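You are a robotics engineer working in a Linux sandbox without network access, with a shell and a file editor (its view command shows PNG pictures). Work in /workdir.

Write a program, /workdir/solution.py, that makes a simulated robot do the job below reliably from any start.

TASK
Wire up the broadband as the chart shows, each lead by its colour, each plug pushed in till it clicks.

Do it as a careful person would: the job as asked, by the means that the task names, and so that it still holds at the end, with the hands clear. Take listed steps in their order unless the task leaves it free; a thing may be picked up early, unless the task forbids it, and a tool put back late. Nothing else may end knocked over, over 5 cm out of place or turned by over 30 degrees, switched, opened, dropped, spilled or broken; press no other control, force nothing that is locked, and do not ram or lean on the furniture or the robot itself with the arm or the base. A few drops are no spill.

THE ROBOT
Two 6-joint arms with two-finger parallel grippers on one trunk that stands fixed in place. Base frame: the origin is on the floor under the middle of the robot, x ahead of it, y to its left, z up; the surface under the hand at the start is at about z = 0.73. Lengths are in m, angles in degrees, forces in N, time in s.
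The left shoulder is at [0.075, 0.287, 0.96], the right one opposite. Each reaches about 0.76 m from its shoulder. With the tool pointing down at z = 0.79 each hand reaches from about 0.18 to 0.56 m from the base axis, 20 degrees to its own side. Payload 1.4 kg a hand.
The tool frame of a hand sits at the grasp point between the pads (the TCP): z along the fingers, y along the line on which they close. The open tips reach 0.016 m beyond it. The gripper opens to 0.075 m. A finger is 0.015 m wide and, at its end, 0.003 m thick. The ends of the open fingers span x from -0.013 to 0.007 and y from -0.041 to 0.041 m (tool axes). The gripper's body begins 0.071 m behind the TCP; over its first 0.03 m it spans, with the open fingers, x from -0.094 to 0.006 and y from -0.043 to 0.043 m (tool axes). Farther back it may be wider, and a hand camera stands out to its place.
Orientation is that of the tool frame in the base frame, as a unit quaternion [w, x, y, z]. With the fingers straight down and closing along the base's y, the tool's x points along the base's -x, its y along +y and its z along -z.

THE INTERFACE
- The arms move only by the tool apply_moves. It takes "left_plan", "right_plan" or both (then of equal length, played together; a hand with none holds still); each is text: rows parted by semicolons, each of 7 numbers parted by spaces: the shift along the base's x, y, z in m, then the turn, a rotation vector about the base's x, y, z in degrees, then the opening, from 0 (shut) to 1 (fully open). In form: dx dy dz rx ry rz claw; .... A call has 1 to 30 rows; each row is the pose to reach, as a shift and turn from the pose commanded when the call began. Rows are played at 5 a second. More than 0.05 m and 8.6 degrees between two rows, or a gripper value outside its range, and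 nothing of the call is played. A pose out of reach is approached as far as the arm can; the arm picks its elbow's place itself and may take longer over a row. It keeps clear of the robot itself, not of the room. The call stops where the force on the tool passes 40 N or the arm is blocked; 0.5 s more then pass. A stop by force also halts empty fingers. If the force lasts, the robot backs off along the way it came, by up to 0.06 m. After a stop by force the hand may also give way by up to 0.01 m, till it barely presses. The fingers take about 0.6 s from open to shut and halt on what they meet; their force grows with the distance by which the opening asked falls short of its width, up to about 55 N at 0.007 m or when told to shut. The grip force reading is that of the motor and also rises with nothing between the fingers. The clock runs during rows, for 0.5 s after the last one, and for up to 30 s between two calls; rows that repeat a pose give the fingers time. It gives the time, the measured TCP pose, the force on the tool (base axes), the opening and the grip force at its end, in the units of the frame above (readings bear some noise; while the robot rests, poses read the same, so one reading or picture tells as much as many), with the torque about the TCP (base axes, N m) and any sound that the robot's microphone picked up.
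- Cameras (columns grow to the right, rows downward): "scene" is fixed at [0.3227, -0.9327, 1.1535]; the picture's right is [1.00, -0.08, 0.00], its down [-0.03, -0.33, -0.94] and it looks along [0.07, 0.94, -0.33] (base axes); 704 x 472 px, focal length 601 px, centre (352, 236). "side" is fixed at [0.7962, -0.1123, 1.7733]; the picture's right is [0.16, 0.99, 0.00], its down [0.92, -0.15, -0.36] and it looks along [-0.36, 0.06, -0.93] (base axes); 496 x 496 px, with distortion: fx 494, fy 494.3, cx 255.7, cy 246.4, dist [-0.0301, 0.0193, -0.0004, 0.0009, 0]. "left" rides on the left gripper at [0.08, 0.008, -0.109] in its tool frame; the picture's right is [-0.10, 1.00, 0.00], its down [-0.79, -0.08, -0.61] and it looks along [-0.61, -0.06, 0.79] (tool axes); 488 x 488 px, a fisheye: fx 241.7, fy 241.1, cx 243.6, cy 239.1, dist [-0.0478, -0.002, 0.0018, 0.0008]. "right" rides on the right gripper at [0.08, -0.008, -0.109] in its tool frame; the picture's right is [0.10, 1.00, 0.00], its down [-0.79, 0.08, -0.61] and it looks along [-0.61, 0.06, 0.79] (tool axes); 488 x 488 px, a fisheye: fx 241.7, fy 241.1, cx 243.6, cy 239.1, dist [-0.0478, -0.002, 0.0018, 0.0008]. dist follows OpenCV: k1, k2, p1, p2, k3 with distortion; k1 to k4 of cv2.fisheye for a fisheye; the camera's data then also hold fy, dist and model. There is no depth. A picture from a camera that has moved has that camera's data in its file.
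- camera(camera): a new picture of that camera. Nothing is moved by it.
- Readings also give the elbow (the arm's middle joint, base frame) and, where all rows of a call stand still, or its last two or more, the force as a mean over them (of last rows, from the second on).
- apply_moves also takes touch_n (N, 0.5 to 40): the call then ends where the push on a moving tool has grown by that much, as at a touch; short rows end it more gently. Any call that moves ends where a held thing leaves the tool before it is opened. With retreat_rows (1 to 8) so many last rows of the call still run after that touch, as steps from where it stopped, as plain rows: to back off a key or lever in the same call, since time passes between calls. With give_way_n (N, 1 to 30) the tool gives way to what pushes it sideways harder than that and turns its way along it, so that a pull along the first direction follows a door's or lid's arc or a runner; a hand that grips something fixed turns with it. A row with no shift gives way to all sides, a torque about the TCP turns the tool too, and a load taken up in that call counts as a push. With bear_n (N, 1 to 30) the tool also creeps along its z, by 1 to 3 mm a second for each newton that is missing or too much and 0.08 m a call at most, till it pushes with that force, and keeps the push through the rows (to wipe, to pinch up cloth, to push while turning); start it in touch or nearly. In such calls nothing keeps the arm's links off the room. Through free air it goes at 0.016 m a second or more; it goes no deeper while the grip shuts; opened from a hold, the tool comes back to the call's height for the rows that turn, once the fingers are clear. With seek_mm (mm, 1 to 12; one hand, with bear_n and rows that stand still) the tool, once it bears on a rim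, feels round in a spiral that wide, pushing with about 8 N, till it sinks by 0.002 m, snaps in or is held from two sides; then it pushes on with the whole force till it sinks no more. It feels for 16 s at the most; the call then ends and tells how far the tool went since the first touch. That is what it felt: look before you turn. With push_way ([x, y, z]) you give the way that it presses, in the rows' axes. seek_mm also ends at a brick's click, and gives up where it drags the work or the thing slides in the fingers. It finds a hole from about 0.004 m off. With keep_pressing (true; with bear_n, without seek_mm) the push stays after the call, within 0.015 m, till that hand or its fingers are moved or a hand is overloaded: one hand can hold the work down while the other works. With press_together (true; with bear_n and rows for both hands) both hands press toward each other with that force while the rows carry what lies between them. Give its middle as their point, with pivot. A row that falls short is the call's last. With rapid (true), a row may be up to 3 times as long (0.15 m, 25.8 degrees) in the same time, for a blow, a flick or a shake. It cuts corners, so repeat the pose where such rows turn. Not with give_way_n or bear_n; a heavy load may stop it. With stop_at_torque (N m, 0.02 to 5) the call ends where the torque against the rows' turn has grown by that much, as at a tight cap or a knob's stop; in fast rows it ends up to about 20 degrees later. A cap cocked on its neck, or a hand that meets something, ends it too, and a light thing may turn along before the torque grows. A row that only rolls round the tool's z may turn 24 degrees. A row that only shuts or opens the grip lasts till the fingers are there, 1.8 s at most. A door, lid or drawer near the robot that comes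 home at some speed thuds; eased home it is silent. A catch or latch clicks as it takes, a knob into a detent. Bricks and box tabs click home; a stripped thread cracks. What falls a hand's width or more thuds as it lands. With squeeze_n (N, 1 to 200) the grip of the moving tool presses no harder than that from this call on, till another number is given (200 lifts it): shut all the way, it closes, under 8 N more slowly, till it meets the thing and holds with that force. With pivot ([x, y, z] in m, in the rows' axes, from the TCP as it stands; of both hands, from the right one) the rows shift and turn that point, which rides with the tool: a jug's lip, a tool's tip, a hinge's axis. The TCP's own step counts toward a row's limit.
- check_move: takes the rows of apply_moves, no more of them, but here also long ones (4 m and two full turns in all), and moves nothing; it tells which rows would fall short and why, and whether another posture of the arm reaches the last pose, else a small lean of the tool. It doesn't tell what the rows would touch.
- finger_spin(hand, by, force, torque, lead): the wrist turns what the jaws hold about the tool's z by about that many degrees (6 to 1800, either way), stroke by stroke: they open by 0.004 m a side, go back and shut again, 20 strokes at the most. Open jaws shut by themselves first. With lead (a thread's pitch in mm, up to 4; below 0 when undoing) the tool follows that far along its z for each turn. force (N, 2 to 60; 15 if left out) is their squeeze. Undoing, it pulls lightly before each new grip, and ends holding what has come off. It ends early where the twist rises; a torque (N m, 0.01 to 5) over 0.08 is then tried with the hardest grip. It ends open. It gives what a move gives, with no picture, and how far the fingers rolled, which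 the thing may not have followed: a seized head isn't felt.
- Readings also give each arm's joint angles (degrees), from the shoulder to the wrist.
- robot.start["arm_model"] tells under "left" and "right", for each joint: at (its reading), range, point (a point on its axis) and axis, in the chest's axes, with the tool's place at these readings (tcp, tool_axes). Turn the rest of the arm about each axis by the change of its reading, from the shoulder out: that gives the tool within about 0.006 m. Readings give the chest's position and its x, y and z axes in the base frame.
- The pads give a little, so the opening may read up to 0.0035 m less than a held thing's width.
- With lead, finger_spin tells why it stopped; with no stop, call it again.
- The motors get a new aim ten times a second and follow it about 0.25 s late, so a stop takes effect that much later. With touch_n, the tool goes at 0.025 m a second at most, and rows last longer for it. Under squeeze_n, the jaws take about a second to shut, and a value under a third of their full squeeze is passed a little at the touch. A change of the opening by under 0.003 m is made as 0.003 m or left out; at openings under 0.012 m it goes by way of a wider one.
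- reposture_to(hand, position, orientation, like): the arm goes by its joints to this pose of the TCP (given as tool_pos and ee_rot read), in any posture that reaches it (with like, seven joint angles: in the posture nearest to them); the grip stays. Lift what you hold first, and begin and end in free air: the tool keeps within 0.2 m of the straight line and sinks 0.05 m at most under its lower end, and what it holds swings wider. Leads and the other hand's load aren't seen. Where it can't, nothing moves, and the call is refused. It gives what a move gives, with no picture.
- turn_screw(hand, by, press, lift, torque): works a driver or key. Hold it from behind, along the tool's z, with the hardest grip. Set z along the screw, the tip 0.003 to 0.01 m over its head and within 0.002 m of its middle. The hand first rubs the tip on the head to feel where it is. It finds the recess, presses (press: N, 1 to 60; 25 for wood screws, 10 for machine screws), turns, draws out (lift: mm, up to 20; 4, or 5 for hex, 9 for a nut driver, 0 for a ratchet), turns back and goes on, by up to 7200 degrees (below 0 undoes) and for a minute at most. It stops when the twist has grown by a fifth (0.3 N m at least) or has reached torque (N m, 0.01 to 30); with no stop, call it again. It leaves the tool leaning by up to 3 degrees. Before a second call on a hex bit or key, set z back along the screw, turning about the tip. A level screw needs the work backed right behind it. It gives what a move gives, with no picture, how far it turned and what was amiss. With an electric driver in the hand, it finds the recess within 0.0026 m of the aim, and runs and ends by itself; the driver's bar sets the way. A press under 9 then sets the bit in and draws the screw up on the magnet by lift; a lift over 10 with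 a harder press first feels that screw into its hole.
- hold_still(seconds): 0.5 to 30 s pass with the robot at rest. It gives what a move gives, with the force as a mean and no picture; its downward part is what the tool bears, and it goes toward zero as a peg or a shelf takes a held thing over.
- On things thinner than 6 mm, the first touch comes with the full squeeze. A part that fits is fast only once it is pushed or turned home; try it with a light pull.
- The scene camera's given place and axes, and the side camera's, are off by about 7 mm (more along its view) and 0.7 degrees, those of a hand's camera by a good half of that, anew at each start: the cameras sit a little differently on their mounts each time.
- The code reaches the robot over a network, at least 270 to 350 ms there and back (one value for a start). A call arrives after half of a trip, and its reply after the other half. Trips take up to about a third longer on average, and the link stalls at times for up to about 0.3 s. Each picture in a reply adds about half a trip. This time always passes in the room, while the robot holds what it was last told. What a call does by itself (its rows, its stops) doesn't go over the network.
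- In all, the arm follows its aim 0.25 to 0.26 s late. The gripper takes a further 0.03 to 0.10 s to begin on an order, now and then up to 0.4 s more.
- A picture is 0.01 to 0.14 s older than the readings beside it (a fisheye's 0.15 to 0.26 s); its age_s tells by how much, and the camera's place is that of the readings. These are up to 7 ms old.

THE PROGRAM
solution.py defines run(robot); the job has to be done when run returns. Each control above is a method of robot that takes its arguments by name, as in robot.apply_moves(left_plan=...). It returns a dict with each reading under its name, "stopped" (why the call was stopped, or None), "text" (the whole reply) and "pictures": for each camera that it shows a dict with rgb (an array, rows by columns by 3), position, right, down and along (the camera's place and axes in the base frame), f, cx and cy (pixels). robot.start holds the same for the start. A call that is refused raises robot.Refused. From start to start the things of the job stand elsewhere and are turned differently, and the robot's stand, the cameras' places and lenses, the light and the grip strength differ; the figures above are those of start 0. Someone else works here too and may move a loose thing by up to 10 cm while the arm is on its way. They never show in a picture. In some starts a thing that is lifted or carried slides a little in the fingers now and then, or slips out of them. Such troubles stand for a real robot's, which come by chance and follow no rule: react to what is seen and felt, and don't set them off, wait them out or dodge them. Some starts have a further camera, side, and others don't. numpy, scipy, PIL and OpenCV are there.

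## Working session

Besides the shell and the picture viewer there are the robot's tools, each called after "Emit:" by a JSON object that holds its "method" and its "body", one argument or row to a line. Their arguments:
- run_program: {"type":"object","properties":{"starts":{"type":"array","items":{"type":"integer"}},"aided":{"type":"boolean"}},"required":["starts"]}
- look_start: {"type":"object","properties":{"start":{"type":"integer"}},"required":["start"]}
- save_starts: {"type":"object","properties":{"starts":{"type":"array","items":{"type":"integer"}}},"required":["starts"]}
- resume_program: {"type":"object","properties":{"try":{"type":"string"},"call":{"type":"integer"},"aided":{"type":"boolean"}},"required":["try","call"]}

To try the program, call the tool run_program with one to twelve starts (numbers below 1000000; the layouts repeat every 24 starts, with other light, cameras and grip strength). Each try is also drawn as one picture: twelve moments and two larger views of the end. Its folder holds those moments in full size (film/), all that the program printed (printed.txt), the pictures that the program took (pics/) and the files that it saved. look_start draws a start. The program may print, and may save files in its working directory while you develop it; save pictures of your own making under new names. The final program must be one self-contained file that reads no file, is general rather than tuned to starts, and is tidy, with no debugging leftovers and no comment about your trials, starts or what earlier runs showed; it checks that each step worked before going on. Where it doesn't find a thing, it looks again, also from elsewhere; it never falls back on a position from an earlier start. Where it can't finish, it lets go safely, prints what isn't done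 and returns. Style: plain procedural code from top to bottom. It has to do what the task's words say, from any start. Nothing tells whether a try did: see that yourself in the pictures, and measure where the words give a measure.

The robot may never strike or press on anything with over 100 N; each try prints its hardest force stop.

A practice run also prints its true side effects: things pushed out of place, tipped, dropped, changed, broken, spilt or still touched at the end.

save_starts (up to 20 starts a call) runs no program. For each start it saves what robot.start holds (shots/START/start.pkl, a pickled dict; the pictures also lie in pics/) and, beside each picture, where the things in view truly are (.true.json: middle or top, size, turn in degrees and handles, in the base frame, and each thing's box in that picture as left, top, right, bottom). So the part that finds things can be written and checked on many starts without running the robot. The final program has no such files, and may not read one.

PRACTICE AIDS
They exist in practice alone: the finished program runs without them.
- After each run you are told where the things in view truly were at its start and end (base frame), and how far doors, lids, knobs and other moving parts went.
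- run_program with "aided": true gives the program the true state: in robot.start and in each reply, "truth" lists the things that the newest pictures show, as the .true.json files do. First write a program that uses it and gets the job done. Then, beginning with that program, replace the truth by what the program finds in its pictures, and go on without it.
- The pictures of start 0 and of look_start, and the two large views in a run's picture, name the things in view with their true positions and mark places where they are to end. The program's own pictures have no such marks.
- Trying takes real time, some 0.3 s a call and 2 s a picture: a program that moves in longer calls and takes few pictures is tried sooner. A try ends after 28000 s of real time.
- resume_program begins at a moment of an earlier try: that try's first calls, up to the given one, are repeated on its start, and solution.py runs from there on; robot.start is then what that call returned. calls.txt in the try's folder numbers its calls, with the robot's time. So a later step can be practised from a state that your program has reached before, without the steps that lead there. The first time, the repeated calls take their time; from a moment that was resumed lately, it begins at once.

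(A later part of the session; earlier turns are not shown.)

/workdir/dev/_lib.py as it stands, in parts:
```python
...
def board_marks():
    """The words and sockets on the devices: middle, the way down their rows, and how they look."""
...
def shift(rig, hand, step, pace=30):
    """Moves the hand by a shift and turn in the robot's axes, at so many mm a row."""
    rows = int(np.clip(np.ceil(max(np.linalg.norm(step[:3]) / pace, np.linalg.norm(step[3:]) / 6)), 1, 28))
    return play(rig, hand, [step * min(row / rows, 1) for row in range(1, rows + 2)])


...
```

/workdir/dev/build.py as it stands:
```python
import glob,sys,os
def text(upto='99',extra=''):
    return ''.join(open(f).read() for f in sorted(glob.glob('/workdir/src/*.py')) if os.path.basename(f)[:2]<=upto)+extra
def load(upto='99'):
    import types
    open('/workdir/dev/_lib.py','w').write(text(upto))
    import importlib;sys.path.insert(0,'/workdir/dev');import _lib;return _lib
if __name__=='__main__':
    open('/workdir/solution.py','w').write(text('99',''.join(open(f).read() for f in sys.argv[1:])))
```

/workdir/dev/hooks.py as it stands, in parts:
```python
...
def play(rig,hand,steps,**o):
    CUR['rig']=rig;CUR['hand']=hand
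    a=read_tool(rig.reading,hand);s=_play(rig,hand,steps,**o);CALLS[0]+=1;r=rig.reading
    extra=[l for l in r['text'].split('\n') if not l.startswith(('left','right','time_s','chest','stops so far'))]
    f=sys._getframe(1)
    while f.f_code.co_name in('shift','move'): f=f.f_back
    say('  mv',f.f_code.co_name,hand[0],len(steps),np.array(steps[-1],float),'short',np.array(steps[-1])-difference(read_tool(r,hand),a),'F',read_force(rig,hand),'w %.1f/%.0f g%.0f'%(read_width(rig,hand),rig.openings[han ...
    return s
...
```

```bash
cd /workdir; awk '/^\[298 /,/^\[314 /' runs/024_start55/log.txt | cut -c1-260; echo; awk '/^\[134 /,/^\[147 /' runs/024_start54/log.txt | cut -c1-260
```

```text
[298 530s] LOOK #76 is_home right marks 14 tool [ 63.68 -57.71 104.26] corr [-0.95  0.98 -0.15  0.05 -0.01 -0.14] sd [0.1  0.16 0.07 0.04 0.06 0.06]
[298 530s] HOME? #76 POWER [-0.2  5.7] true-est nose [-0.    0.3   0.42
[298 530s] ==== RESULT black ('FIBRE', 'POWER') home
[298 530s] ORDER bluR 8.2 yelL 10.7 bluL 13.2
[298 530s] ==== WIRE blue ('DRIVE', 'LAN') [-103.  140.] 15
[299 533s]   mv rise r 4 [-89.83   0.45  -1.37   0.19   0.23  -0.02] short [-0.73 -0.35  1.33  0.35 -0.27 -0.46] F [1.8 0.8 0.6] w 28.1/28 g0  
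[300 535s]   mv look_from r 7 [-105.72  199.53   26.96    0.41   16.63    0.67] short [-24.82  36.83  -4.14  -1.02   4.91   0.13] F [-3.2 -3.9  0.3] w 74.9/75 g0  
[301 535s] LOOK #77 inspect right marks 16 tool [-114.15   87.52  115.86] corr [-10.45 -15.18 -19.28  -3.11   2.14   0.1 ] sd [0.25 0.25 0.43 0.03 0.15 0.05]
[301 535s] INSPECT #77 right True [-105.  139.] 16 true-est nose [ 0.94  0.71 -0.5 ] pitch/yaw [0. 1.] covers []
[301 535s] ORDER bluR 8.1 yelL 10.7 bluL 13.3
[302 540s]   mv look_from r 5 [ -0.4   48.88 -12.88   2.63 -10.71  15.38] short [ 6.    7.58 24.92  2.8  -2.6   0.34] F [ 7.7 10.7  0.1] w 31.3/31 g0  
[303 540s] LOOK #78 take_plug right marks 0 tool [-119.23  128.71   76.16] corr [ 0.  0.  0. -0. -0.  0.] sd [1.66 1.61 1.59 0.22 0.38 0.35]
[303 540s] ==== RESULT blue ('DRIVE', 'LAN') moved
[303 540s] ORDER bluR 8.1 yelL 10.7 bluL 13.3
[303 540s] ==== WIRE blue ('DRIVE', 'LAN') [-105.  139.] 16
[304 543s]   mv rise r 3 [-0.21 -0.33 23.84  0.    0.   -0.  ] short [ -3.11  -4.33 -17.96  -2.02   1.5    0.05] F [-1.  -2.4 -0.2] w 31.3/31 g0  
[305 544s]   mv look_from r 5 [-12.57   5.56  12.92   0.07  12.95 -14.32] short [ -9.87   2.16   3.02  -0.78   9.99 -10.99] F [-2.1 -3.   1.3] w 74.9/75 g0  
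[306 544s] LOOK #79 inspect right marks 14 tool [-117.23  133.58  123.15] corr [ 1.62 -2.89 -4.21 -0.18 -0.07 -0.17] sd [0.28 0.33 0.38 0.04 0.12 0.07]
[306 544s] INSPECT #79 right True [-105.  140.] 16 true-est nose [ 1.12  0.36 -0.5 ] pitch/yaw [0. 1.] covers []
[306 544s] ORDER bluR 8.1 yelL 10.7 bluL 13.2
[307 548s]   mv look_from r 2 [  3.91   3.51 -22.34   0.37  -3.64   4.1 ] short [ 4.51  7.31 28.06  2.71 -2.6   0.34] F [ 9.3 11.5 -1.4] w 31.0/31 g0  
[308 548s] LOOK #80 take_plug right marks 1 tool [-118.24  129.11   73.18] corr [ 0.  0.  0. -0.  0.  0.] sd [1.71 1.89 1.58 0.21 0.36 0.36]
[309 551s]   mv set_astride r 3 [  5.32   8.42 -30.53   2.79  -2.5    0.42] short [ -2.48  -4.28 -18.93  -1.66   1.6   -0.11] F [ 5.   7.  -0.7] w 31.0/31 g0  
[309 551s] GRIP right width 31.0 pitch 36 off [ 2.94  4.94 43.25]
[310 552s]   mv let_go r 4 [-15.95  -0.62  39.98   0.05   0.12   0.  ] short [-1.75 -1.52  1.88 -0.08  0.12 -0.29] F [ 2.   1.1 -0.2] w 31.0/31 g0  
[310 552s] ==== RESULT blue ('DRIVE', 'LAN') not gripped
[310 552s] ORDER bluR 10.1 yelL 11.9 bluL 14.4
[310 552s] ==== WIRE blue ('DRIVE', 'LAN') [-105.  140.] 16
[311 554s]   mv look_from r 5 [ -4.87  -4.63  31.3   -2.63  15.66 -14.98] short [-1.27 -4.33 -1.8  -3.35  9.41 -8.01] F [-1.9 -2.9  0.5] w 74.9/75 g0  
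[312 554s] LOOK #81 inspect right marks 15 tool [-130.03  143.45  122.31] corr [-2.65  0.23 -9.71 -0.93  0.44  0.3 ] sd [0.31 0.37 0.42 0.04 0.12 0.07]
[312 554s] INSPECT #81 right True [-105.  140.] 17 true-est nose [ 0.88 -0.26 -0.5 ] pitch/yaw [ 0. -0.] covers []
[312 554s] ORDER bluR 10.1 yelL 11.9 bluL 14.5
[313 558s]   mv look_from r 3 [ 17.46  -6.31 -21.22  -1.59  -5.19   7.34] short [ 4.96  7.89 35.08  3.78 -2.63  0.36] F [ 7.7 11.1 -1. ] w 30.6/31 g0  
[314 558s] LOOK #82 take_plug right marks 0 tool [-118.75  128.05   66.73] corr [ 0.  0.  0.  0. -0.  0.] sd [1.69 1.61 1.6  0.2  0.4  0.36]

[134 224s] LOOK #39 is_home right marks 15 tool [ 64.35 -57.77 105.14] corr [ 0.45 -0.43  0.67 -0.05 -0.16 -0.24] sd [0.1  0.16 0.07 0.04 0.06 0.06]
[134 224s] HOME? #39 POWER [-0.5  5.2] true-est nose [0.  0.3 0. ] pitc
[134 224s] ==== RESULT black ('FIBRE', 'POWER') home
[134 224s] ORDER bluR 6.4 yelR 6.5 redL 6.6 redR 7.0 yelL 9.0 bluL 9.3
[134 224s] ==== WIRE blue ('DRIVE', 'LAN') [-95. 129.] -7
[135 227s]   mv rise r 4 [-87.92  -0.53   0.28  -0.11  -0.16   0.02] short [-1.32  1.17  4.08 -0.04 -0.53 -0.18] F [ 2.3  1.5 -1.1] w 28.0/28 g0  
[136 229s]   mv look_from r 6 [-97.15 184.28  30.94  -0.59  15.22   0.26] short [ 3.95  6.18 12.04  1.98 -0.8   0.16] F [ 1.6  2.7 -1.7] w 74.8/75 g0  
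[137 229s] LOOK #40 inspect right marks 22 tool [-113.48  135.06  134.46] corr [10.56 12.11 17.02  2.7  -2.86 -0.15] sd [0.29 0.27 0.42 0.03 0.14 0.05]
[137 229s] INSPECT #40 right True [-95. 129.] -8 true-est nose [ 0.99  0.23 -0.5 ] pitch/yaw [0. 1.] covers []
[137 229s] ORDER bluR 6.5 yelR 6.6 redL 6.6 redR 7.1 yelL 9.0 bluL 9.4
[138 234s]   mv look_from r 4 [ 11.27  -3.45 -34.12  -1.85 -10.64  -6.98] short [ -5.03  -5.55 -21.12  -2.42   1.41  -0.1 ] F [ -7.3 -10.1  -0.2] w 31.4/31 g0  
[139 234s] LOOK #41 take_plug right marks 1 tool [-98.17 135.96 121.74] corr [ 0.  0.  0.  0. -0.  0.] sd [1.23 1.59 1.22 0.12 0.37 0.23]
[139 234s] ==== RESULT blue ('DRIVE', 'LAN') moved
[139 234s] ORDER bluR 6.5 yelR 6.6 redL 6.6 redR 7.1 yelL 9.0 bluL 9.4
[139 234s] ==== WIRE blue ('DRIVE', 'LAN') [-95. 129.] -8
[140 238s]   mv look_from r 4 [-22.46  -7.71   8.95  -1.18  14.15   6.86] short [ 2.34  1.29  7.15  1.18 -0.55  0.08] F [ 1.7  1.6 -2.8] w 75.0/75 g0  
[141 238s] LOOK #42 inspect right marks 6 tool [-126.27  127.3   121.74] corr [-4.29 -1.08 -0.86  0.21  1.02 -0.58] sd [0.7  1.41 0.92 0.11 0.26 0.18]
[141 238s] INSPECT #42 right True [-87. 135.] -8 true-est nose [-6.04 -6.5  -0.5 ] pitch/yaw [0. 1.] covers []
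[141 238s] ORDER bluR 6.6 yelR 6.8 redR 7.6 redL 7.9 yelL 9.1 bluL 9.3
[142 242s]   mv look_from r 4 [ 31.53   9.93 -22.58  -0.12 -14.25  -6.2 ] short [ 0.03  0.33  1.92 -0.18  0.12  0.19] F [-6.2 -9.1 -0.5] w 31.1/31 g0  
[143 242s] LOOK #43 take_plug right marks 0 tool [-95.33 135.9   98.11] corr [ 0.  0.  0.  0.  0. -0.] sd [1.19 1.49 1.22 0.11 0.33 0.23]
[144 246s]   mv set_astride r 4 [ -0.14   0.13 -56.84  -0.2    0.13   0.17] short [-2.74 -3.27 -6.34 -0.65  0.48  0.12] F [-0.1  0.5 -0.1] w 31.1/31 g0  
[145 247s]   mv set_astride r 3 [ -2.82  -3.37 -22.38  -0.66   0.48   0.12] short [ -1.02  -0.67 -12.68  -0.14   0.68  -0.33] F [-4.5 -6.   4.2] w 31.1/31 g0  
[145 247s] GRIP right width 31.1 pitch 36 off [ 0.88  0.53 21.8 ]
[146 250s]   mv let_go r 6 [-14.34   0.26  62.28  -0.03  -0.08   0.02] short [ 1.86  2.46 20.18  1.04 -1.3  -0.04] F [-0.1 -0.9 -1.9] w 31.1/31 g0  
[146 250s] ==== RESULT blue ('DRIVE', 'LAN') not gripped
[146 250s] ORDER yelR 8.0 redR 8.3 bluR 8.6 redL 8.7 yelL 9.4 bluL 9.5
[146 250s] ==== WIRE yellow ('FIBRE', 'LAN') [-98. -33.] 6
[147 251s]   mv rise r 3 [ 0.04  0.03 20.54 -0.   -0.   -0.  ] short [1.14 0.53 0.64 0.08 0.   0.14] F [0.2 0.  0. ] w 31.1/31 g0  
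```

```bash
cd /workdir; cat dev/v2.py; cat dev/common.py; cat dev/t_site.py; cat dev/x1.py dev/x0.py
```

```text
from views import *
items=eval(sys.argv[1]);ims=[];labs=[]
for run,I in items:
    L=pickle.load(open('/workdir/runs/%s/log.pkl'%run,'rb'))
    for i in I:
        ims.append(crop(L[i],5,(38,42),1.0)[0] if len(sys.argv)<3 else cv2.rotate(show(L[i]['pic'],1.0,0.7),cv2.ROTATE_180));labs.append('%s %d %s'%(run,i,L[i]['tag']))
mont(ims,'/workdir/view/a.png',4 if len(sys.argv)<3 else 3,1,labs)
import sys;sys.path.insert(0,'/workdir/dev')
import build,pickle,time,glob,os,numpy as np,cv2
from mont import mont
import camlib
L_=build.load()
from _lib import *
def nominal(h):
    s=1 if h=='left' else -1
    al=np.array([-0.6092,-0.0595*s,0.7908]);ri=np.array([-0.0973*s,0.9953,0.0005]);
    R=np.array([ri,np.cross(al,ri),al]).T;u,_,v=np.linalg.svd(R)
    T=np.eye(4);T[:3,:3]=u@v;T[:3,3]=[80.2,7.9*s,-109];return T
def readcam(p):
    T=camlib.camT(p);T[:3,3]*=1000;return T
def show(p,k=2,g=0.6): return cv2.resize((255*(p['rgb'][...,::-1]/255.)**g).astype('u1'),None,fx=k,fy=k,interpolation=cv2.INTER_CUBIC)
def dots(im,uv,c=(0,0,255),k=2,r=1):
    for u in np.reshape(uv,(-1,2)): cv2.circle(im,tuple((((u+0.5)*k-0.5)*16).round().astype(int).tolist()),int(r*16),c,-1,cv2.LINE_AA,4)
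# offline: decisions at logged inspect pictures.  t_site.py "[('018_start0',[79,93])]"
from common import *
import collections,_lib
src=open('/workdir/dev/hooks.py').read();exec(src[src.index('def site_picture'):src.index('def a_plan')])
ims=[];labs=[]
for run,I in eval(sys.argv[1]):
  L=pickle.load(open('/workdir/runs/%s/log.pkl'%run,'rb'))
  for i in (I or [i for i,e in enumerate(L) if e['tag']=='inspect' and e.get('plug') is not None]):
    e=L[i];p=prepared(e['pic']);v=dict(picture=p,camera=e['T'],hidden=cv2.dilate(hand_mask(p,e['h'],e['M'],e['w']).astype('u1'),np.ones((5,5)))>0)
    rig=SimpleNamespace(**e['state']);s=e['socket'];c=COLOUR[s];k=SOCKETS[s][0];t0=time.time()
    job=SimpleNamespace(plugs={s:e['plug']},covers={},misses=[],visits=collections.Counter({s:1}));x,y,_=middle_of(e['plug'])
    T=table_map(v,[x-20,y],[180,200],0.8);shown=s in note_plugs(rig,job,[T])
    if not shown or len(sys.argv)>3: guess_plug(rig,job,s,[T]);shown=False
    if s not in job.plugs: print(run,i,'lost');continue
    plug=job.plugs[s];site=site_of(T,s,job.plugs,rig.seated);w=PLUGS[k][0]
    plays=[play for play in PLAYS if room_about(site,site.room,plug,-BODY+1,-5,w+play+8)>1]
    plan=plan_grasp(rig,plug,w+min(plays,default=9),socket_pose(s),PITCHES,site);hook=hook_on(job,s,site);t1=time.time()
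    sh=None;need=not plan or not plays or hook or not shown
    if need: sh=plan_shift(rig,s,site,shifts(rig,job,s,site,40 if not shown else hook and hook+15))
    elif len(sys.argv)>2: continue
    ims.append(site_picture(site,e,sh)[30:-60,60:-60]);labs.append('%s#%d %s %s %s %s h%d %.0f+%.0fs'%(run[9:],i,c[:3],'' if shown else 'GUESS',plays,plan and plan[1],hook,t1-t0,time.time()-t1))
mont(ims,'/workdir/view/a.png',min(5,len(ims)),1,labs)

_run2=run
def run(robot):
    try:
        L=pickle.load(open('/workdir/runs/%s/log.pkl'%EXP[0],'rb'));e=L[EXP[1]]
        rig=SimpleNamespace(robot=robot,reading=robot.start,marks=board_marks(),**e['state']);CUR['rig']=rig;CUR['socket']=s=e['socket'];h=e['h']
        look(rig,h)
        for k in range(4):
            ok=press(rig,h,s,[0,0,0],28,WIGGLE*(-1)**k)
            look(rig,h);say([ (t['centre'],t['tilt'],t['yaw']) for t in LAST['truth'] if t['name']==COLOUR[s]+' plug'])
            if ok: break
    except Exception: say(traceback.format_exc())
    say('END')
EXP=('019_start34',22)
```

```bash
cd /workdir; sed -n 298,312p runs/024_start55/calls.txt | cut -c1-250; ls runs; python - <<'E'
import pickle,numpy as np
np.set_printoptions(precision=1,suppress=True,linewidth=200)
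for run,I in (('024_start55',range(76,92)),('024_start54',range(39,45))):
    L=pickle.load(open('/workdir/runs/%s/log.pkl'%run,'rb'))
    for i in I:
        e=L[i];r=e['r'];print(i,e['tag'],e.get('n'),r['right_joint angles'],r['right_elbow'],r['right_tool_pos'],e['pic'].get('age_s'),np.array(e['pic']['position'])*1000)
print(L[40]['state']['models']['right']['range'])
E
```

```text
298 530.8 s camera
299 533.0 s apply_moves
300 534.9 s apply_moves
301 535.3 s camera
302 539.5 s apply_moves
303 539.8 s camera
304 542.7 s apply_moves
305 543.9 s apply_moves
306 544.3 s camera
307 547.5 s apply_moves
308 547.9 s camera
309 550.6 s apply_moves
310 552.2 s apply_moves
311 553.8 s apply_moves
312 554.2 s camera
002_start1
004_start4
005_start4
006_start1
006_start10
006_start11
006_start12
006_start19
006_start7
007_start1
008_start1
009_start1
010_start1
011_start1
011_start7
012_start1
013_start1
014_start1
015_start1
015_start2
015_start4
015_start7
016_start1
017_start10
017_start13
017_start14
017_start2
018_start0
018_start10
018_start19
018_start2
018_start3
018_start5
019_start24
019_start34
019_start40
019_start41
019_start45
019_start47
020_start34
021_start40
022_start40
023_start34
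024_start49
024_start52
024_start54
024_start55
024_start56
024_start57
76 is_home 14 [28.0, 61.7, 0.0, 49.5, 29.8, 106.1, 25.4] [0.2831, -0.1821, 1.0848] [0.6229, -0.0329, 0.8422] 0.235 [490.5 -39.6 870.3]
77 inspect 16 [50.0, 70.9, 0.0, 19.4, 66.7, 109.3, 48.8] [0.233, -0.0941, 1.046] [0.4529, 0.1306, 0.8706] 0.205 [329.9 121.4 932.2]
78 take_plug 0 [53.7, 65.0, 0.0, 42.7, 39.7, 109.8, 35.1] [0.2131, -0.091, 1.0709] [0.4465, 0.1719, 0.8328] 0.211 [325.1 131.9 873.3]
79 inspect 14 [53.7, 71.3, 0.0, 18.5, 57.7, 109.2, 39.7] [0.2201, -0.0819, 1.0451] [0.4467, 0.1793, 0.8845] 0.231 [322.1 141.2 925.5]
80 take_plug 1 [53.8, 66.1, 0.0, 40.4, 40.9, 109.3, 35.2] [0.2141, -0.0888, 1.067] [0.4461, 0.1755, 0.8341] 0.23 [323.  131.6 872.3]
81 inspect 15 [54.9, 70.4, 0.0, 18.5, 58.4, 109.4, 44.3] [0.2149, -0.0798, 1.049] [0.4361, 0.1888, 0.8937] 0.221 [310.1 155.  926.9]
82 take_plug 0 [53.7, 65.5, 0.0, 41.0, 40.3, 109.4, 34.2] [0.2139, -0.0899, 1.0689] [0.4486, 0.1746, 0.8374] 0.214 [326.2 131.1 884. ]
83 inspect 19 [53.6, 67.9, 0.0, 20.9, 55.8, 109.0, 38.4] [0.2171, -0.0869, 1.0591] [0.4497, 0.1817, 0.9083] 0.23 [323.6 139.3 935.7]
84 take_plug 1 [53.6, 65.6, 0.0, 42.1, 39.8, 108.9, 33.9] [0.2139, -0.0901, 1.069] [0.4462, 0.1725, 0.8293] 0.235 [323.5 126.5 869.7]
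85 inspect 15 [54.5, 69.5, 0.0, 19.7, 57.2, 109.1, 43.8] [0.215, -0.0821, 1.052] [0.4396, 0.1889, 0.8968] 0.208 [312.5 151.6 932.7]
86 take_plug 1 [53.7, 64.0, 0.0, 40.6, 40.0, 109.2, 34.2] [0.212, -0.093, 1.0759] [0.4515, 0.18, 0.8558] 0.213 [328.3 134.2 884.9]
87 inspect 19 [53.7, 70.4, 0.0, 17.1, 56.7, 109.0, 38.4] [0.2189, -0.0839, 1.0491] [0.4522, 0.1854, 0.9046] 0.233 [324.4 141.1 928. ]
88 take_plug 0 [53.5, 64.1, 0.0, 41.8, 40.4, 108.6, 34.0] [0.2131, -0.0931, 1.075] [0.448, 0.174, 0.846] 0.222 [327.4 132.1 885.8]
89 inspect 12 [54.6, 71.8, 0.0, 17.6, 57.2, 109.1, 43.1] [0.2171, -0.0789, 1.043] [0.441, 0.1907, 0.8861] 0.221 [313.8 153.1 920.3]
90 take_plug 0 [53.5, 62.1, 0.0, 41.9, 38.3, 109.0, 33.8] [0.211, -0.096, 1.0841] [0.4555, 0.1825, 0.871] 0.228 [331.7 136.4 900.9]
91 inspect 15 [53.5, 71.1, 0.0, 19.8, 55.0, 108.9, 39.9] [0.22, -0.0831, 1.0458] [0.4522, 0.1843, 0.8839] 0.232 [328.2 148.3 931. ]
39 is_home 15 [23.9, 60.4, 0.0, 53.3, 30.3, 106.7, 17.3] [0.2879, -0.199, 1.0911] [0.6259, -0.0882, 0.8308] 0.22 [495.4 -95.4 865.5]
40 inspect 22 [48.6, 73.9, 0.0, 17.4, 76.2, 109.7, 43.8] [0.241, -0.095, 1.0332] [0.4382, 0.0882, 0.8459] 0.237 [321.9  83.9 914.9]
41 take_plug 1 [50.4, 62.9, 0.0, 44.5, 54.7, 120.4, 50.5] [0.2229, -0.1041, 1.08] [0.4545, 0.0903, 0.8329] 0.221 [325.9  99.4 877.4]
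42 inspect 6 [48.6, 75.3, 0.0, 16.7, 78.5, 109.1, 44.0] [0.2419, -0.093, 1.0271] [0.4297, 0.0813, 0.8347] 0.225 [317.8  80.2 911.6]
43 take_plug 0 [50.2, 69.3, 0.0, 37.0, 57.4, 121.4, 49.7] [0.2311, -0.095, 1.0538] [0.4612, 0.0909, 0.8102] 0.209 [333.4 101.5 856.2]
44 inspect 16 [28.3, 58.3, 0.0, 46.4, 72.8, 96.0, 25.9] [0.2751, -0.184, 1.0991] [0.4709, -0.0761, 0.8515] 0.21 [381.4 -79.4 954.1]
[[-148.  173.]
 [ -88.  118.]
 [   2.  175.]
 [ -88.   88.]
 [   2.  178.]
 [-118.  118.]]
```

```bash
cd /workdir; cat > dev/x2.py <<'E'

def run(robot):
    L=pickle.load(open('/workdir/runs/024_start55/log.pkl','rb'));e=L[78]
    rig=SimpleNamespace(robot=robot,reading=robot.start,marks=board_marks(),**e['state']);CUR['rig']=rig;CUR['socket']=e['socket'];h=e['h']
    def show(tag):
        r=rig.reading;print(tag,r['time_s'],r['right_joint angles'],r['right_tool_pos'],r['right_contact_force'],r['left_elbow'],r['left_tool_pos'],[l for l in r['text'].split('\n') if not l.startswith(('left','right','time_s','chest','stops so far'))])
    show('start')
    for k in range(10):
        rig.reading=robot.hold_still(seconds=0.5+0.07*k);show('hold')
    for k in range(3):
        for c in ('scene','right'): robot.camera(camera=c)
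        rig.reading=robot.hold_still(seconds=0.5);show('hold')
    for k in range(6):
        play(rig,h,np.zeros((1,6)));show('zero')
    for k in range(6):
        shift(rig,h,np.array([-10,-15,0,0,0,0.]),10);show('back')
        for j in range(3): rig.reading=robot.hold_still(seconds=0.5);show('  hold')
E
python dev/build.py dev/hooks.py dev/x2.py
```

```text
(no output)
```

Emit:
{"method": "resume_program", "body": {
  "try": "024_start55",
  "call": 302,
  "aided": true
}}

```text
start 55: the program ran to its end; ended at 605 s after 49 calls; force stops 0; side effects: none; picture: runs/025_start55/film.png
truly, at the start (base frame, m): yellow lead middle [0.347, 0.058, 0.732]; yellow plug middle [0.475, 0.091, 0.736], turned -98.0 degrees; yellow plug middle [0.463, -0.004, 0.736], turned -98.0 degrees; blue lead middle [0.327, 0.172, 0.732]; blue plug middle [0.43, 0.252, 0.736], turned -73.0 degrees; blue plug middle [0.458, 0.16, 0.736], turned -73.0 degrees; black lead middle [0.317, -0.354, 0.732]; black plug middle [0.39, -0.246, 0.736], turned -56.0 degrees; black plug middle [0.444, -0.326, 0.736], turned -56.0 degrees; red lead middle [0.355, 0.39, 0.732]; red plug middle [0.475, 0.444, 0.736], turned -87.0 degrees; red plug middle [0.48, 0.348, 0.736], turned -87.0 degrees; white lead middle [0.366, -0.182, 0.732]; white plug middle [0.477, -0.115, 0.735], turned -81.0 degrees; white plug middle [0.492, -0.21, 0.734], turned -81.0 degrees; thumb nut middle [0.33, -0.55, 0.741], turned -90.0 degrees
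truly, at the end (base frame, m): yellow lead middle [0.486, -0.007, 0.743]; yellow plug middle [0.488, 0.115, 0.736], turned -41.0 degrees; yellow plug middle [0.649, 0.015, 0.776], turned -90.0 degrees; blue lead middle [0.327, 0.172, 0.732]; blue plug middle [0.43, 0.252, 0.736], turned -73.0 degrees; blue plug middle [0.458, 0.16, 0.736], turned -73.0 degrees; black lead middle [0.501, -0.157, 0.764]; black plug middle [0.648, -0.039, 0.776], turned -90.0 degrees; black plug middle [0.546, -0.272, 0.776], turned -90.0 degrees; red lead middle [0.427, 0.278, 0.753]; red plug middle [0.547, 0.34, 0.776], turned -90.0 degrees; red plug middle [0.547, 0.223, 0.776], turned -89.0 degrees; white lead middle [0.443, -0.25, 0.754]; white plug middle [0.545, -0.327, 0.776], turned -93.0 degrees; white plug middle [0.543, -0.186, 0.776], turned -81.0 degrees; wiring chart middle [0.844, 0.029, 0.837], turned -91.0 degrees
.2, 109.8, 35.0] [0.4278, 0.1461, 0.8473] [2.3, 2.0, -0.5] [0.0929, 0.309, 1.2239] [0.3544, 0.3936, 0.9533] []
back 583.4 [53.7, 47.1, 0.0, 73.8, 24.6, 109.8, 35.0] [0.4178, 0.1319, 0.8474] [1.4, 2.4, -0.1] [0.0929, 0.309, 1.2239] [0.3544, 0.3936, 0.9533] []
  hold 584.8 [53.7, 47.1, 0.0, 73.8, 24.6, 109.8, 35.0] [0.4178, 0.1318, 0.8473] [0.2, 2.0, -0.8] [0.0929, 0.309, 1.2239] [0.3544, 0.3936, 0.9533] []
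  hold 586.2 [53.7, 47.1, 0.0, 73.8, 24.6, 109.8, 35.0] [0.4178, 0.1318, 0.8474] [1.1, 2.4, -0.2] [0.0929, 0.309, 1.2239] [0.3544, 0.3936, 0.9533] []
  hold 587.6 [53.7, 47.1, 0.0, 73.8, 24.6, 109.8, 34.9] [0.4178, 0.1318, 0.8474] [0.7, 1.5, -0.4] [0.0929, 0.309, 1.2239] [0.3544, 0.3936, 0.9533] []
back 589.1 [53.5, 43.0, 0.0, 81.2, 21.2, 109.6, 34.9] [0.4083, 0.1171, 0.8477] [3.0, 6.0, -1.8] [0.0929, 0.309, 1.2239] [0.3544, 0.3937, 0.9533] []
  hold 590.5 [53.5, 43.0, 0.0, 81.2, 21.1, 109.5, 34.8] [0.408, 0.1174, 0.8479] [1.0, 1.3, -0.6] [0.0929, 0.309, 1.2239] [0.3544, 0.3936, 0.9534] []
  hold 591.9 [53.5, 43.0, 0.0, 81.3, 21.1, 109.5, 34.8] [0.4081, 0.1174, 0.8479] [1.4, 1.7, -0.6] [0.0929, 0.309, 1.2239] [0.3544, 0.3936, 0.9534] []
  hold 593.2 [53.5, 43.0, 0.0, 81.3, 21.1, 109.5, 34.8] [0.4081, 0.1174, 0.8479] [1.8, 1.6, -0.8] [0.0929, 0.309, 1.2239] [0.3544, 0.3936, 0.9534] []
back 594.7 [53.5, 39.0, 0.0, 88.2, 18.2, 109.5, 34.8] [0.3973, 0.1019, 0.8474] [1.5, 2.1, -0.5] [0.0929, 0.309, 1.2239] [0.3544, 0.3936, 0.9534] []
  hold 596.2 [53.5, 39.0, 0.0, 88.2, 18.2, 109.5, 34.8] [0.3973, 0.1018, 0.8473] [1.7, 1.4, -0.7] [0.0929, 0.309, 1.2239] [0.3544, 0.3936, 0.9534] []
  hold 597.5 [53.5, 39.0, 0.0, 88.2, 18.2, 109.5, 34.8] [0.3973, 0.1018, 0.8473] [0.5, 1.5, -0.9] [0.0929, 0.309, 1.2239] [0.3544, 0.3936, 0.9534] []
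  hold 598.9 [53.5, 39.0, 0.0, 88.2, 18.2, 109.5, 34.8] [0.3973, 0.1018, 0.8473] [1.0, 1.8, 0.9] [0.0929, 0.309, 1.2239] [0.3544, 0.3936, 0.9534] []
back 600.4 [53.4, 35.4, 0.0, 94.1, 15.9, 109.4, 34.8] [0.3875, 0.0873, 0.8478] [0.3, 1.6, -0.2] [0.0929, 0.309, 1.2239] [0.3544, 0.3936, 0.9534] []
  hold 601.7 [53.4, 35.4, 0.0, 94.1, 15.9, 109.4, 34.8] [0.3875, 0.0872, 0.8478] [1.1, 2.1, -0.2] [0.0929, 0.309, 1.2239] [0.3544, 0.3936, 0.9534] []
  hold 603.1 [53.4, 35.4, 0.0, 94.1, 15.9, 109.4, 34.8] [0.3875, 0.0872, 0.8478] [0.9, 1.0, 0.2] [0.0929, 0.309, 1.2239] [0.3544, 0.3936, 0.9534] []
  hold 604.5 [53.4, 35.4, 0.0, 94.2, 15.9, 109.4, 34.8] [0.3875, 0.0872, 0.8478] [0.3, 1.8, -0.7] [0.0929, 0.309, 1.2239] [0.3544, 0.3936, 0.9534] []
```

```bash
cd /workdir; head -32 runs/025_start55/printed.txt | cut -c1-130
```

```text
start 539.5 [53.7, 65.0, 0.0, 42.7, 39.7, 109.8, 35.1] [0.4465, 0.1717, 0.8329] [7.8, 10.8, -0.4] [0.0929, 0.309, 1.2239] [0.3544,
hold 540.9 [53.7, 64.9, 0.0, 42.8, 39.3, 109.8, 35.1] [0.4475, 0.1732, 0.8351] [6.3, 8.8, -1.1] [0.0929, 0.309, 1.2239] [0.3544, 0
hold 542.4 [53.7, 64.8, 0.0, 42.9, 39.3, 109.8, 35.1] [0.4474, 0.1731, 0.8352] [6.9, 9.4, -0.9] [0.0929, 0.309, 1.2239] [0.3544, 0
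hold 543.9 [53.7, 64.8, 0.0, 42.9, 39.3, 109.8, 35.1] [0.4474, 0.1731, 0.8353] [5.4, 9.9, 0.1] [0.0929, 0.309, 1.2239] [0.3544, 0.
hold 545.5 [53.7, 64.8, 0.0, 42.9, 39.3, 109.8, 35.1] [0.4473, 0.1731, 0.8354] [6.6, 8.5, 0.2] [0.0929, 0.309, 1.2239] [0.3544, 0.
hold 547.2 [53.7, 64.8, 0.0, 42.9, 39.3, 109.8, 35.1] [0.4473, 0.1731, 0.8355] [6.2, 8.7, -0.1] [0.0929, 0.309, 1.2239] [0.3544, 0
hold 549.1 [53.7, 64.7, 0.0, 42.9, 39.3, 109.8, 35.1] [0.4473, 0.1731, 0.8356] [5.9, 7.8, -0.4] [0.0929, 0.309, 1.2239] [0.3544, 0
hold 550.8 [53.7, 64.7, 0.0, 43.0, 39.3, 109.8, 35.1] [0.4474, 0.1731, 0.8354] [5.9, 8.0, -0.5] [0.0929, 0.309, 1.2239] [0.3544, 0
hold 552.7 [53.7, 64.7, 0.0, 43.0, 39.3, 109.8, 35.1] [0.4473, 0.1731, 0.8355] [5.6, 7.9, -0.9] [0.0929, 0.309, 1.2239] [0.3544, 0
hold 554.7 [53.7, 64.7, 0.0, 43.0, 39.2, 109.8, 35.1] [0.4473, 0.1731, 0.8356] [4.9, 8.2, -0.5] [0.0929, 0.309, 1.2239] [0.3544, 0
hold 556.7 [53.8, 64.6, 0.0, 43.0, 39.2, 109.8, 35.1] [0.4473, 0.1731, 0.8358] [6.0, 7.8, -0.9] [0.0929, 0.309, 1.2239] [0.3544, 0
hold 559.1 [53.8, 64.6, 0.0, 43.1, 39.2, 109.8, 35.1] [0.4472, 0.173, 0.8362] [4.5, 7.8, -1.0] [0.0929, 0.309, 1.2239] [0.3544, 0.
hold 561.7 [53.8, 64.6, 0.0, 43.1, 39.2, 109.8, 35.1] [0.4472, 0.173, 0.8364] [4.4, 7.4, -1.0] [0.0929, 0.309, 1.2239] [0.3544, 0.
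hold 564.2 [53.8, 64.5, 0.0, 43.1, 39.2, 109.8, 35.1] [0.4472, 0.1731, 0.8366] [4.9, 6.8, -0.9] [0.0929, 0.309, 1.2239] [0.3544, 0
zero 565.3 [53.8, 64.5, 0.0, 43.1, 39.2, 109.8, 35.1] [0.4472, 0.1731, 0.8366] [5.2, 7.1, -0.9] [0.0929, 0.309, 1.2239] [0.3544, 0
zero 566.3 [53.8, 64.5, 0.0, 43.1, 39.2, 109.8, 35.1] [0.4472, 0.1731, 0.8367] [5.5, 7.5, -0.4] [0.0929, 0.309, 1.2239] [0.3544, 0
zero 567.4 [53.8, 64.5, 0.0, 43.1, 39.2, 109.8, 35.1] [0.4474, 0.1732, 0.8368] [5.2, 7.3, -0.7] [0.0929, 0.309, 1.2239] [0.3544, 0
zero 568.5 [53.8, 64.5, 0.0, 43.1, 39.2, 109.8, 35.1] [0.4474, 0.1732, 0.8369] [4.1, 7.6, -0.7] [0.0929, 0.309, 1.2239] [0.3544, 0
zero 569.5 [53.8, 64.5, 0.0, 43.2, 39.2, 109.8, 35.1] [0.4474, 0.1732, 0.837] [4.6, 6.0, 0.3] [0.0929, 0.309, 1.2239] [0.3544, 0.3
zero 570.6 [53.8, 64.5, 0.0, 43.2, 39.2, 109.8, 35.1] [0.4474, 0.1732, 0.8371] [4.6, 6.2, 0.0] [0.0929, 0.309, 1.2239] [0.3544, 0.
back 572.1 [53.7, 56.9, 0.0, 56.2, 32.6, 109.8, 35.0] [0.4383, 0.1603, 0.8452] [1.2, 1.5, 0.0] [0.0929, 0.309, 1.2239] [0.3544, 0.
  hold 573.5 [53.7, 56.9, 0.0, 56.2, 32.6, 109.8, 35.0] [0.4383, 0.1603, 0.8451] [1.8, 1.7, -0.9] [0.0929, 0.309, 1.2239] [0.3544,
  hold 574.9 [53.7, 56.9, 0.0, 56.2, 32.6, 109.8, 35.0] [0.4382, 0.1603, 0.8452] [1.6, 2.5, -0.3] [0.0929, 0.309, 1.2239] [0.3544,
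  hold 576.3 [53.7, 56.9, 0.0, 56.2, 32.6, 109.8, 35.0] [0.4382, 0.1603, 0.8452] [1.4, 1.3, 0.8] [0.0929, 0.309, 1.2239] [0.3544, 
back 577.7 [53.7, 51.5, 0.0, 65.9, 28.2, 109.8, 35.0] [0.4278, 0.1461, 0.8473] [1.2, 2.1, -0.8] [0.0929, 0.309, 1.2239] [0.3544, 0
  hold 579.1 [53.7, 51.5, 0.0, 65.9, 28.2, 109.8, 35.0] [0.4278, 0.1461, 0.8473] [1.6, 2.2, -0.3] [0.0929, 0.309, 1.2239] [0.3544,
  hold 580.5 [53.7, 51.5, 0.0, 65.9, 28.2, 109.8, 35.0] [0.4278, 0.1461, 0.8473] [1.4, 2.8, -0.1] [0.0929, 0.309, 1.2239] [0.3544,
  hold 581.9 [53.7, 51.5, 0.0, 65.9, 28.2, 109.8, 35.0] [0.4278, 0.1461, 0.8473] [2.3, 2.0, -0.5] [0.0929, 0.309, 1.2239] [0.3544,
back 583.4 [53.7, 47.1, 0.0, 73.8, 24.6, 109.8, 35.0] [0.4178, 0.1319, 0.8474] [1.4, 2.4, -0.1] [0.0929, 0.309, 1.2239] [0.3544, 0
  hold 584.8 [53.7, 47.1, 0.0, 73.8, 24.6, 109.8, 35.0] [0.4178, 0.1318, 0.8473] [0.2, 2.0, -0.8] [0.0929, 0.309, 1.2239] [0.3544,
  hold 586.2 [53.7, 47.1, 0.0, 73.8, 24.6, 109.8, 35.0] [0.4178, 0.1318, 0.8474] [1.1, 2.4, -0.2] [0.0929, 0.309, 1.2239] [0.3544,
  hold 587.6 [53.7, 47.1, 0.0, 73.8, 24.6, 109.8, 34.9] [0.4178, 0.1318, 0.8474] [0.7, 1.5, -0.4] [0.0929, 0.309, 1.2239] [0.3544,
```

```bash
cd /workdir; cat > dev/t_elbow.py <<'E'
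import pickle,numpy as np,glob,re,sys
rows=[]
for d in sorted(sum((glob.glob('/workdir/runs/%s_*'%r) for r in sys.argv[1:]),[])):
    L=pickle.load(open(d+'/log.pkl','rb'));T=open(d+'/log.txt').read().split('\n')
    for n,l in enumerate(T):
        m=re.search(r'LOOK #(\d+) (\w+) (\w+) marks (\d+) .*corr \[(.*?)\]',l)
        if not m: continue
        e=L[int(m[1])];a=e['r'][e['h']+'_joint angles'];c=np.array(m[5].split(),float)
        s=re.search(r'short \[(.*?)\]',T[n-1]);s=np.array(s[1].split(),float) if s else np.zeros(6)
        g=next((x for x in T[n+1:n+7] if 'GRIP' in x),None);off=np.array(re.search(r'off \[(.*?)\]',g)[1].split(),float) if g else None
        rows.append((a[3],a[1],m[2],int(m[4]),np.linalg.norm(c[:3]),np.linalg.norm(s[:3]),off,d[-11:],int(m[1])))
for lo,hi in ((0,25),(25,35),(35,40),(40,45),(45,50),(50,55),(55,60),(60,70),(70,90),(90,180)):
    R=[r for r in rows if lo<=r[0]<hi]
    if not R: continue
    G=[np.abs(r[6]).max() for r in R if r[6] is not None and r[2] in('take_plug','shift_plug')]
    q=lambda v:np.round(np.percentile(v,[50,90,100]),1) if len(v) else ''
    print(lo,hi,len(R),'corr',q([r[4] for r in R]),'short',q([r[5] for r in R]),'few marks',sum(r[3]<6 for r in R),'grip',len(G),q(G),{t:sum(r[2]==t for r in R) for t in set(r[2] for r in R)})
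E
python dev/t_elbow.py 018 019 024
```

```text
0 25 24 corr [12.2 23.5 35.7] short [ 23.   63.9 110.4] few marks 0 grip 0  {'inspect': 19, 'look': 5}
25 35 9 corr [ 5.  17.1 19.5] short [  6.1  29.6 103. ] few marks 0 grip 0  {'inspect': 3, 'hover': 2, 'look': 4}
35 40 25 corr [ 2.9  8.6 21.1] short [ 4.7 14.9 75.3] few marks 2 grip 2 [32.2 40.5 42.6] {'inspect': 2, 'look': 11, 'take_plug': 2, 'push_home': 8, 'hover': 2}
40 45 66 corr [ 2.1  4.2 13.7] short [ 4.8 22.9 41. ] few marks 12 grip 4 [43.1 43.3 43.3] {'inspect': 12, 'look': 22, 'is_home': 3, 'take_plug': 10, 'push_home': 13, 'survey': 1, 'hover': 5}
45 50 99 corr [ 1.6  4.4 20.8] short [ 3.4  6.7 12.7] few marks 5 grip 1 [2.4 2.4 2.4] {'inspect': 36, 'look': 33, 'is_home': 8, 'take_plug': 1, 'push_home': 15, 'hover': 6}
50 55 125 corr [ 1.2  3.3 27.9] short [ 3.6  7.6 19.5] few marks 7 grip 2 [3.7 5.9 6.4] {'inspect': 31, 'look': 43, 'is_home': 10, 'take_plug': 2, 'push_home': 28, 'hover': 11}
55 60 100 corr [1.5 3.1 8.3] short [ 4.2  7.3 21.3] few marks 1 grip 2 [3.4 4.7 5. ] {'shift_plug': 1, 'inspect': 31, 'look': 34, 'is_home': 1, 'take_plug': 1, 'push_home': 26, 'survey': 1, 'hover': 5}
60 70 128 corr [ 1.8  3.6 20.2] short [ 4.1  6.8 14. ] few marks 0 grip 3 [18.5 33.1 36.8] {'shift_plug': 1, 'inspect': 42, 'look': 45, 'is_home': 6, 'take_plug': 2, 'push_home': 19, 'survey': 5, 'hover': 8}
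70 90 281 corr [1.6 3.  9.7] short [ 2.7  5.9 12.9] few marks 11 grip 12 [ 2.2  9.8 19.6] {'shift_plug': 6, 'inspect': 32, 'look': 86, 'is_home': 9, 'take_plug': 6, 'push_home': 90, 'survey': 15, 'hover': 37}
90 180 1044 corr [ 1.1  2.4 24.9] short [ 2.2  4.8 31.5] few marks 40 grip 61 [ 1.6  2.6 18.8] {'shift_plug': 9, 'inspect': 9, 'look': 338, 'is_home': 95, 'take_plug': 52, 'push_home': 346, 'survey': 58, 'hover': 137}
```

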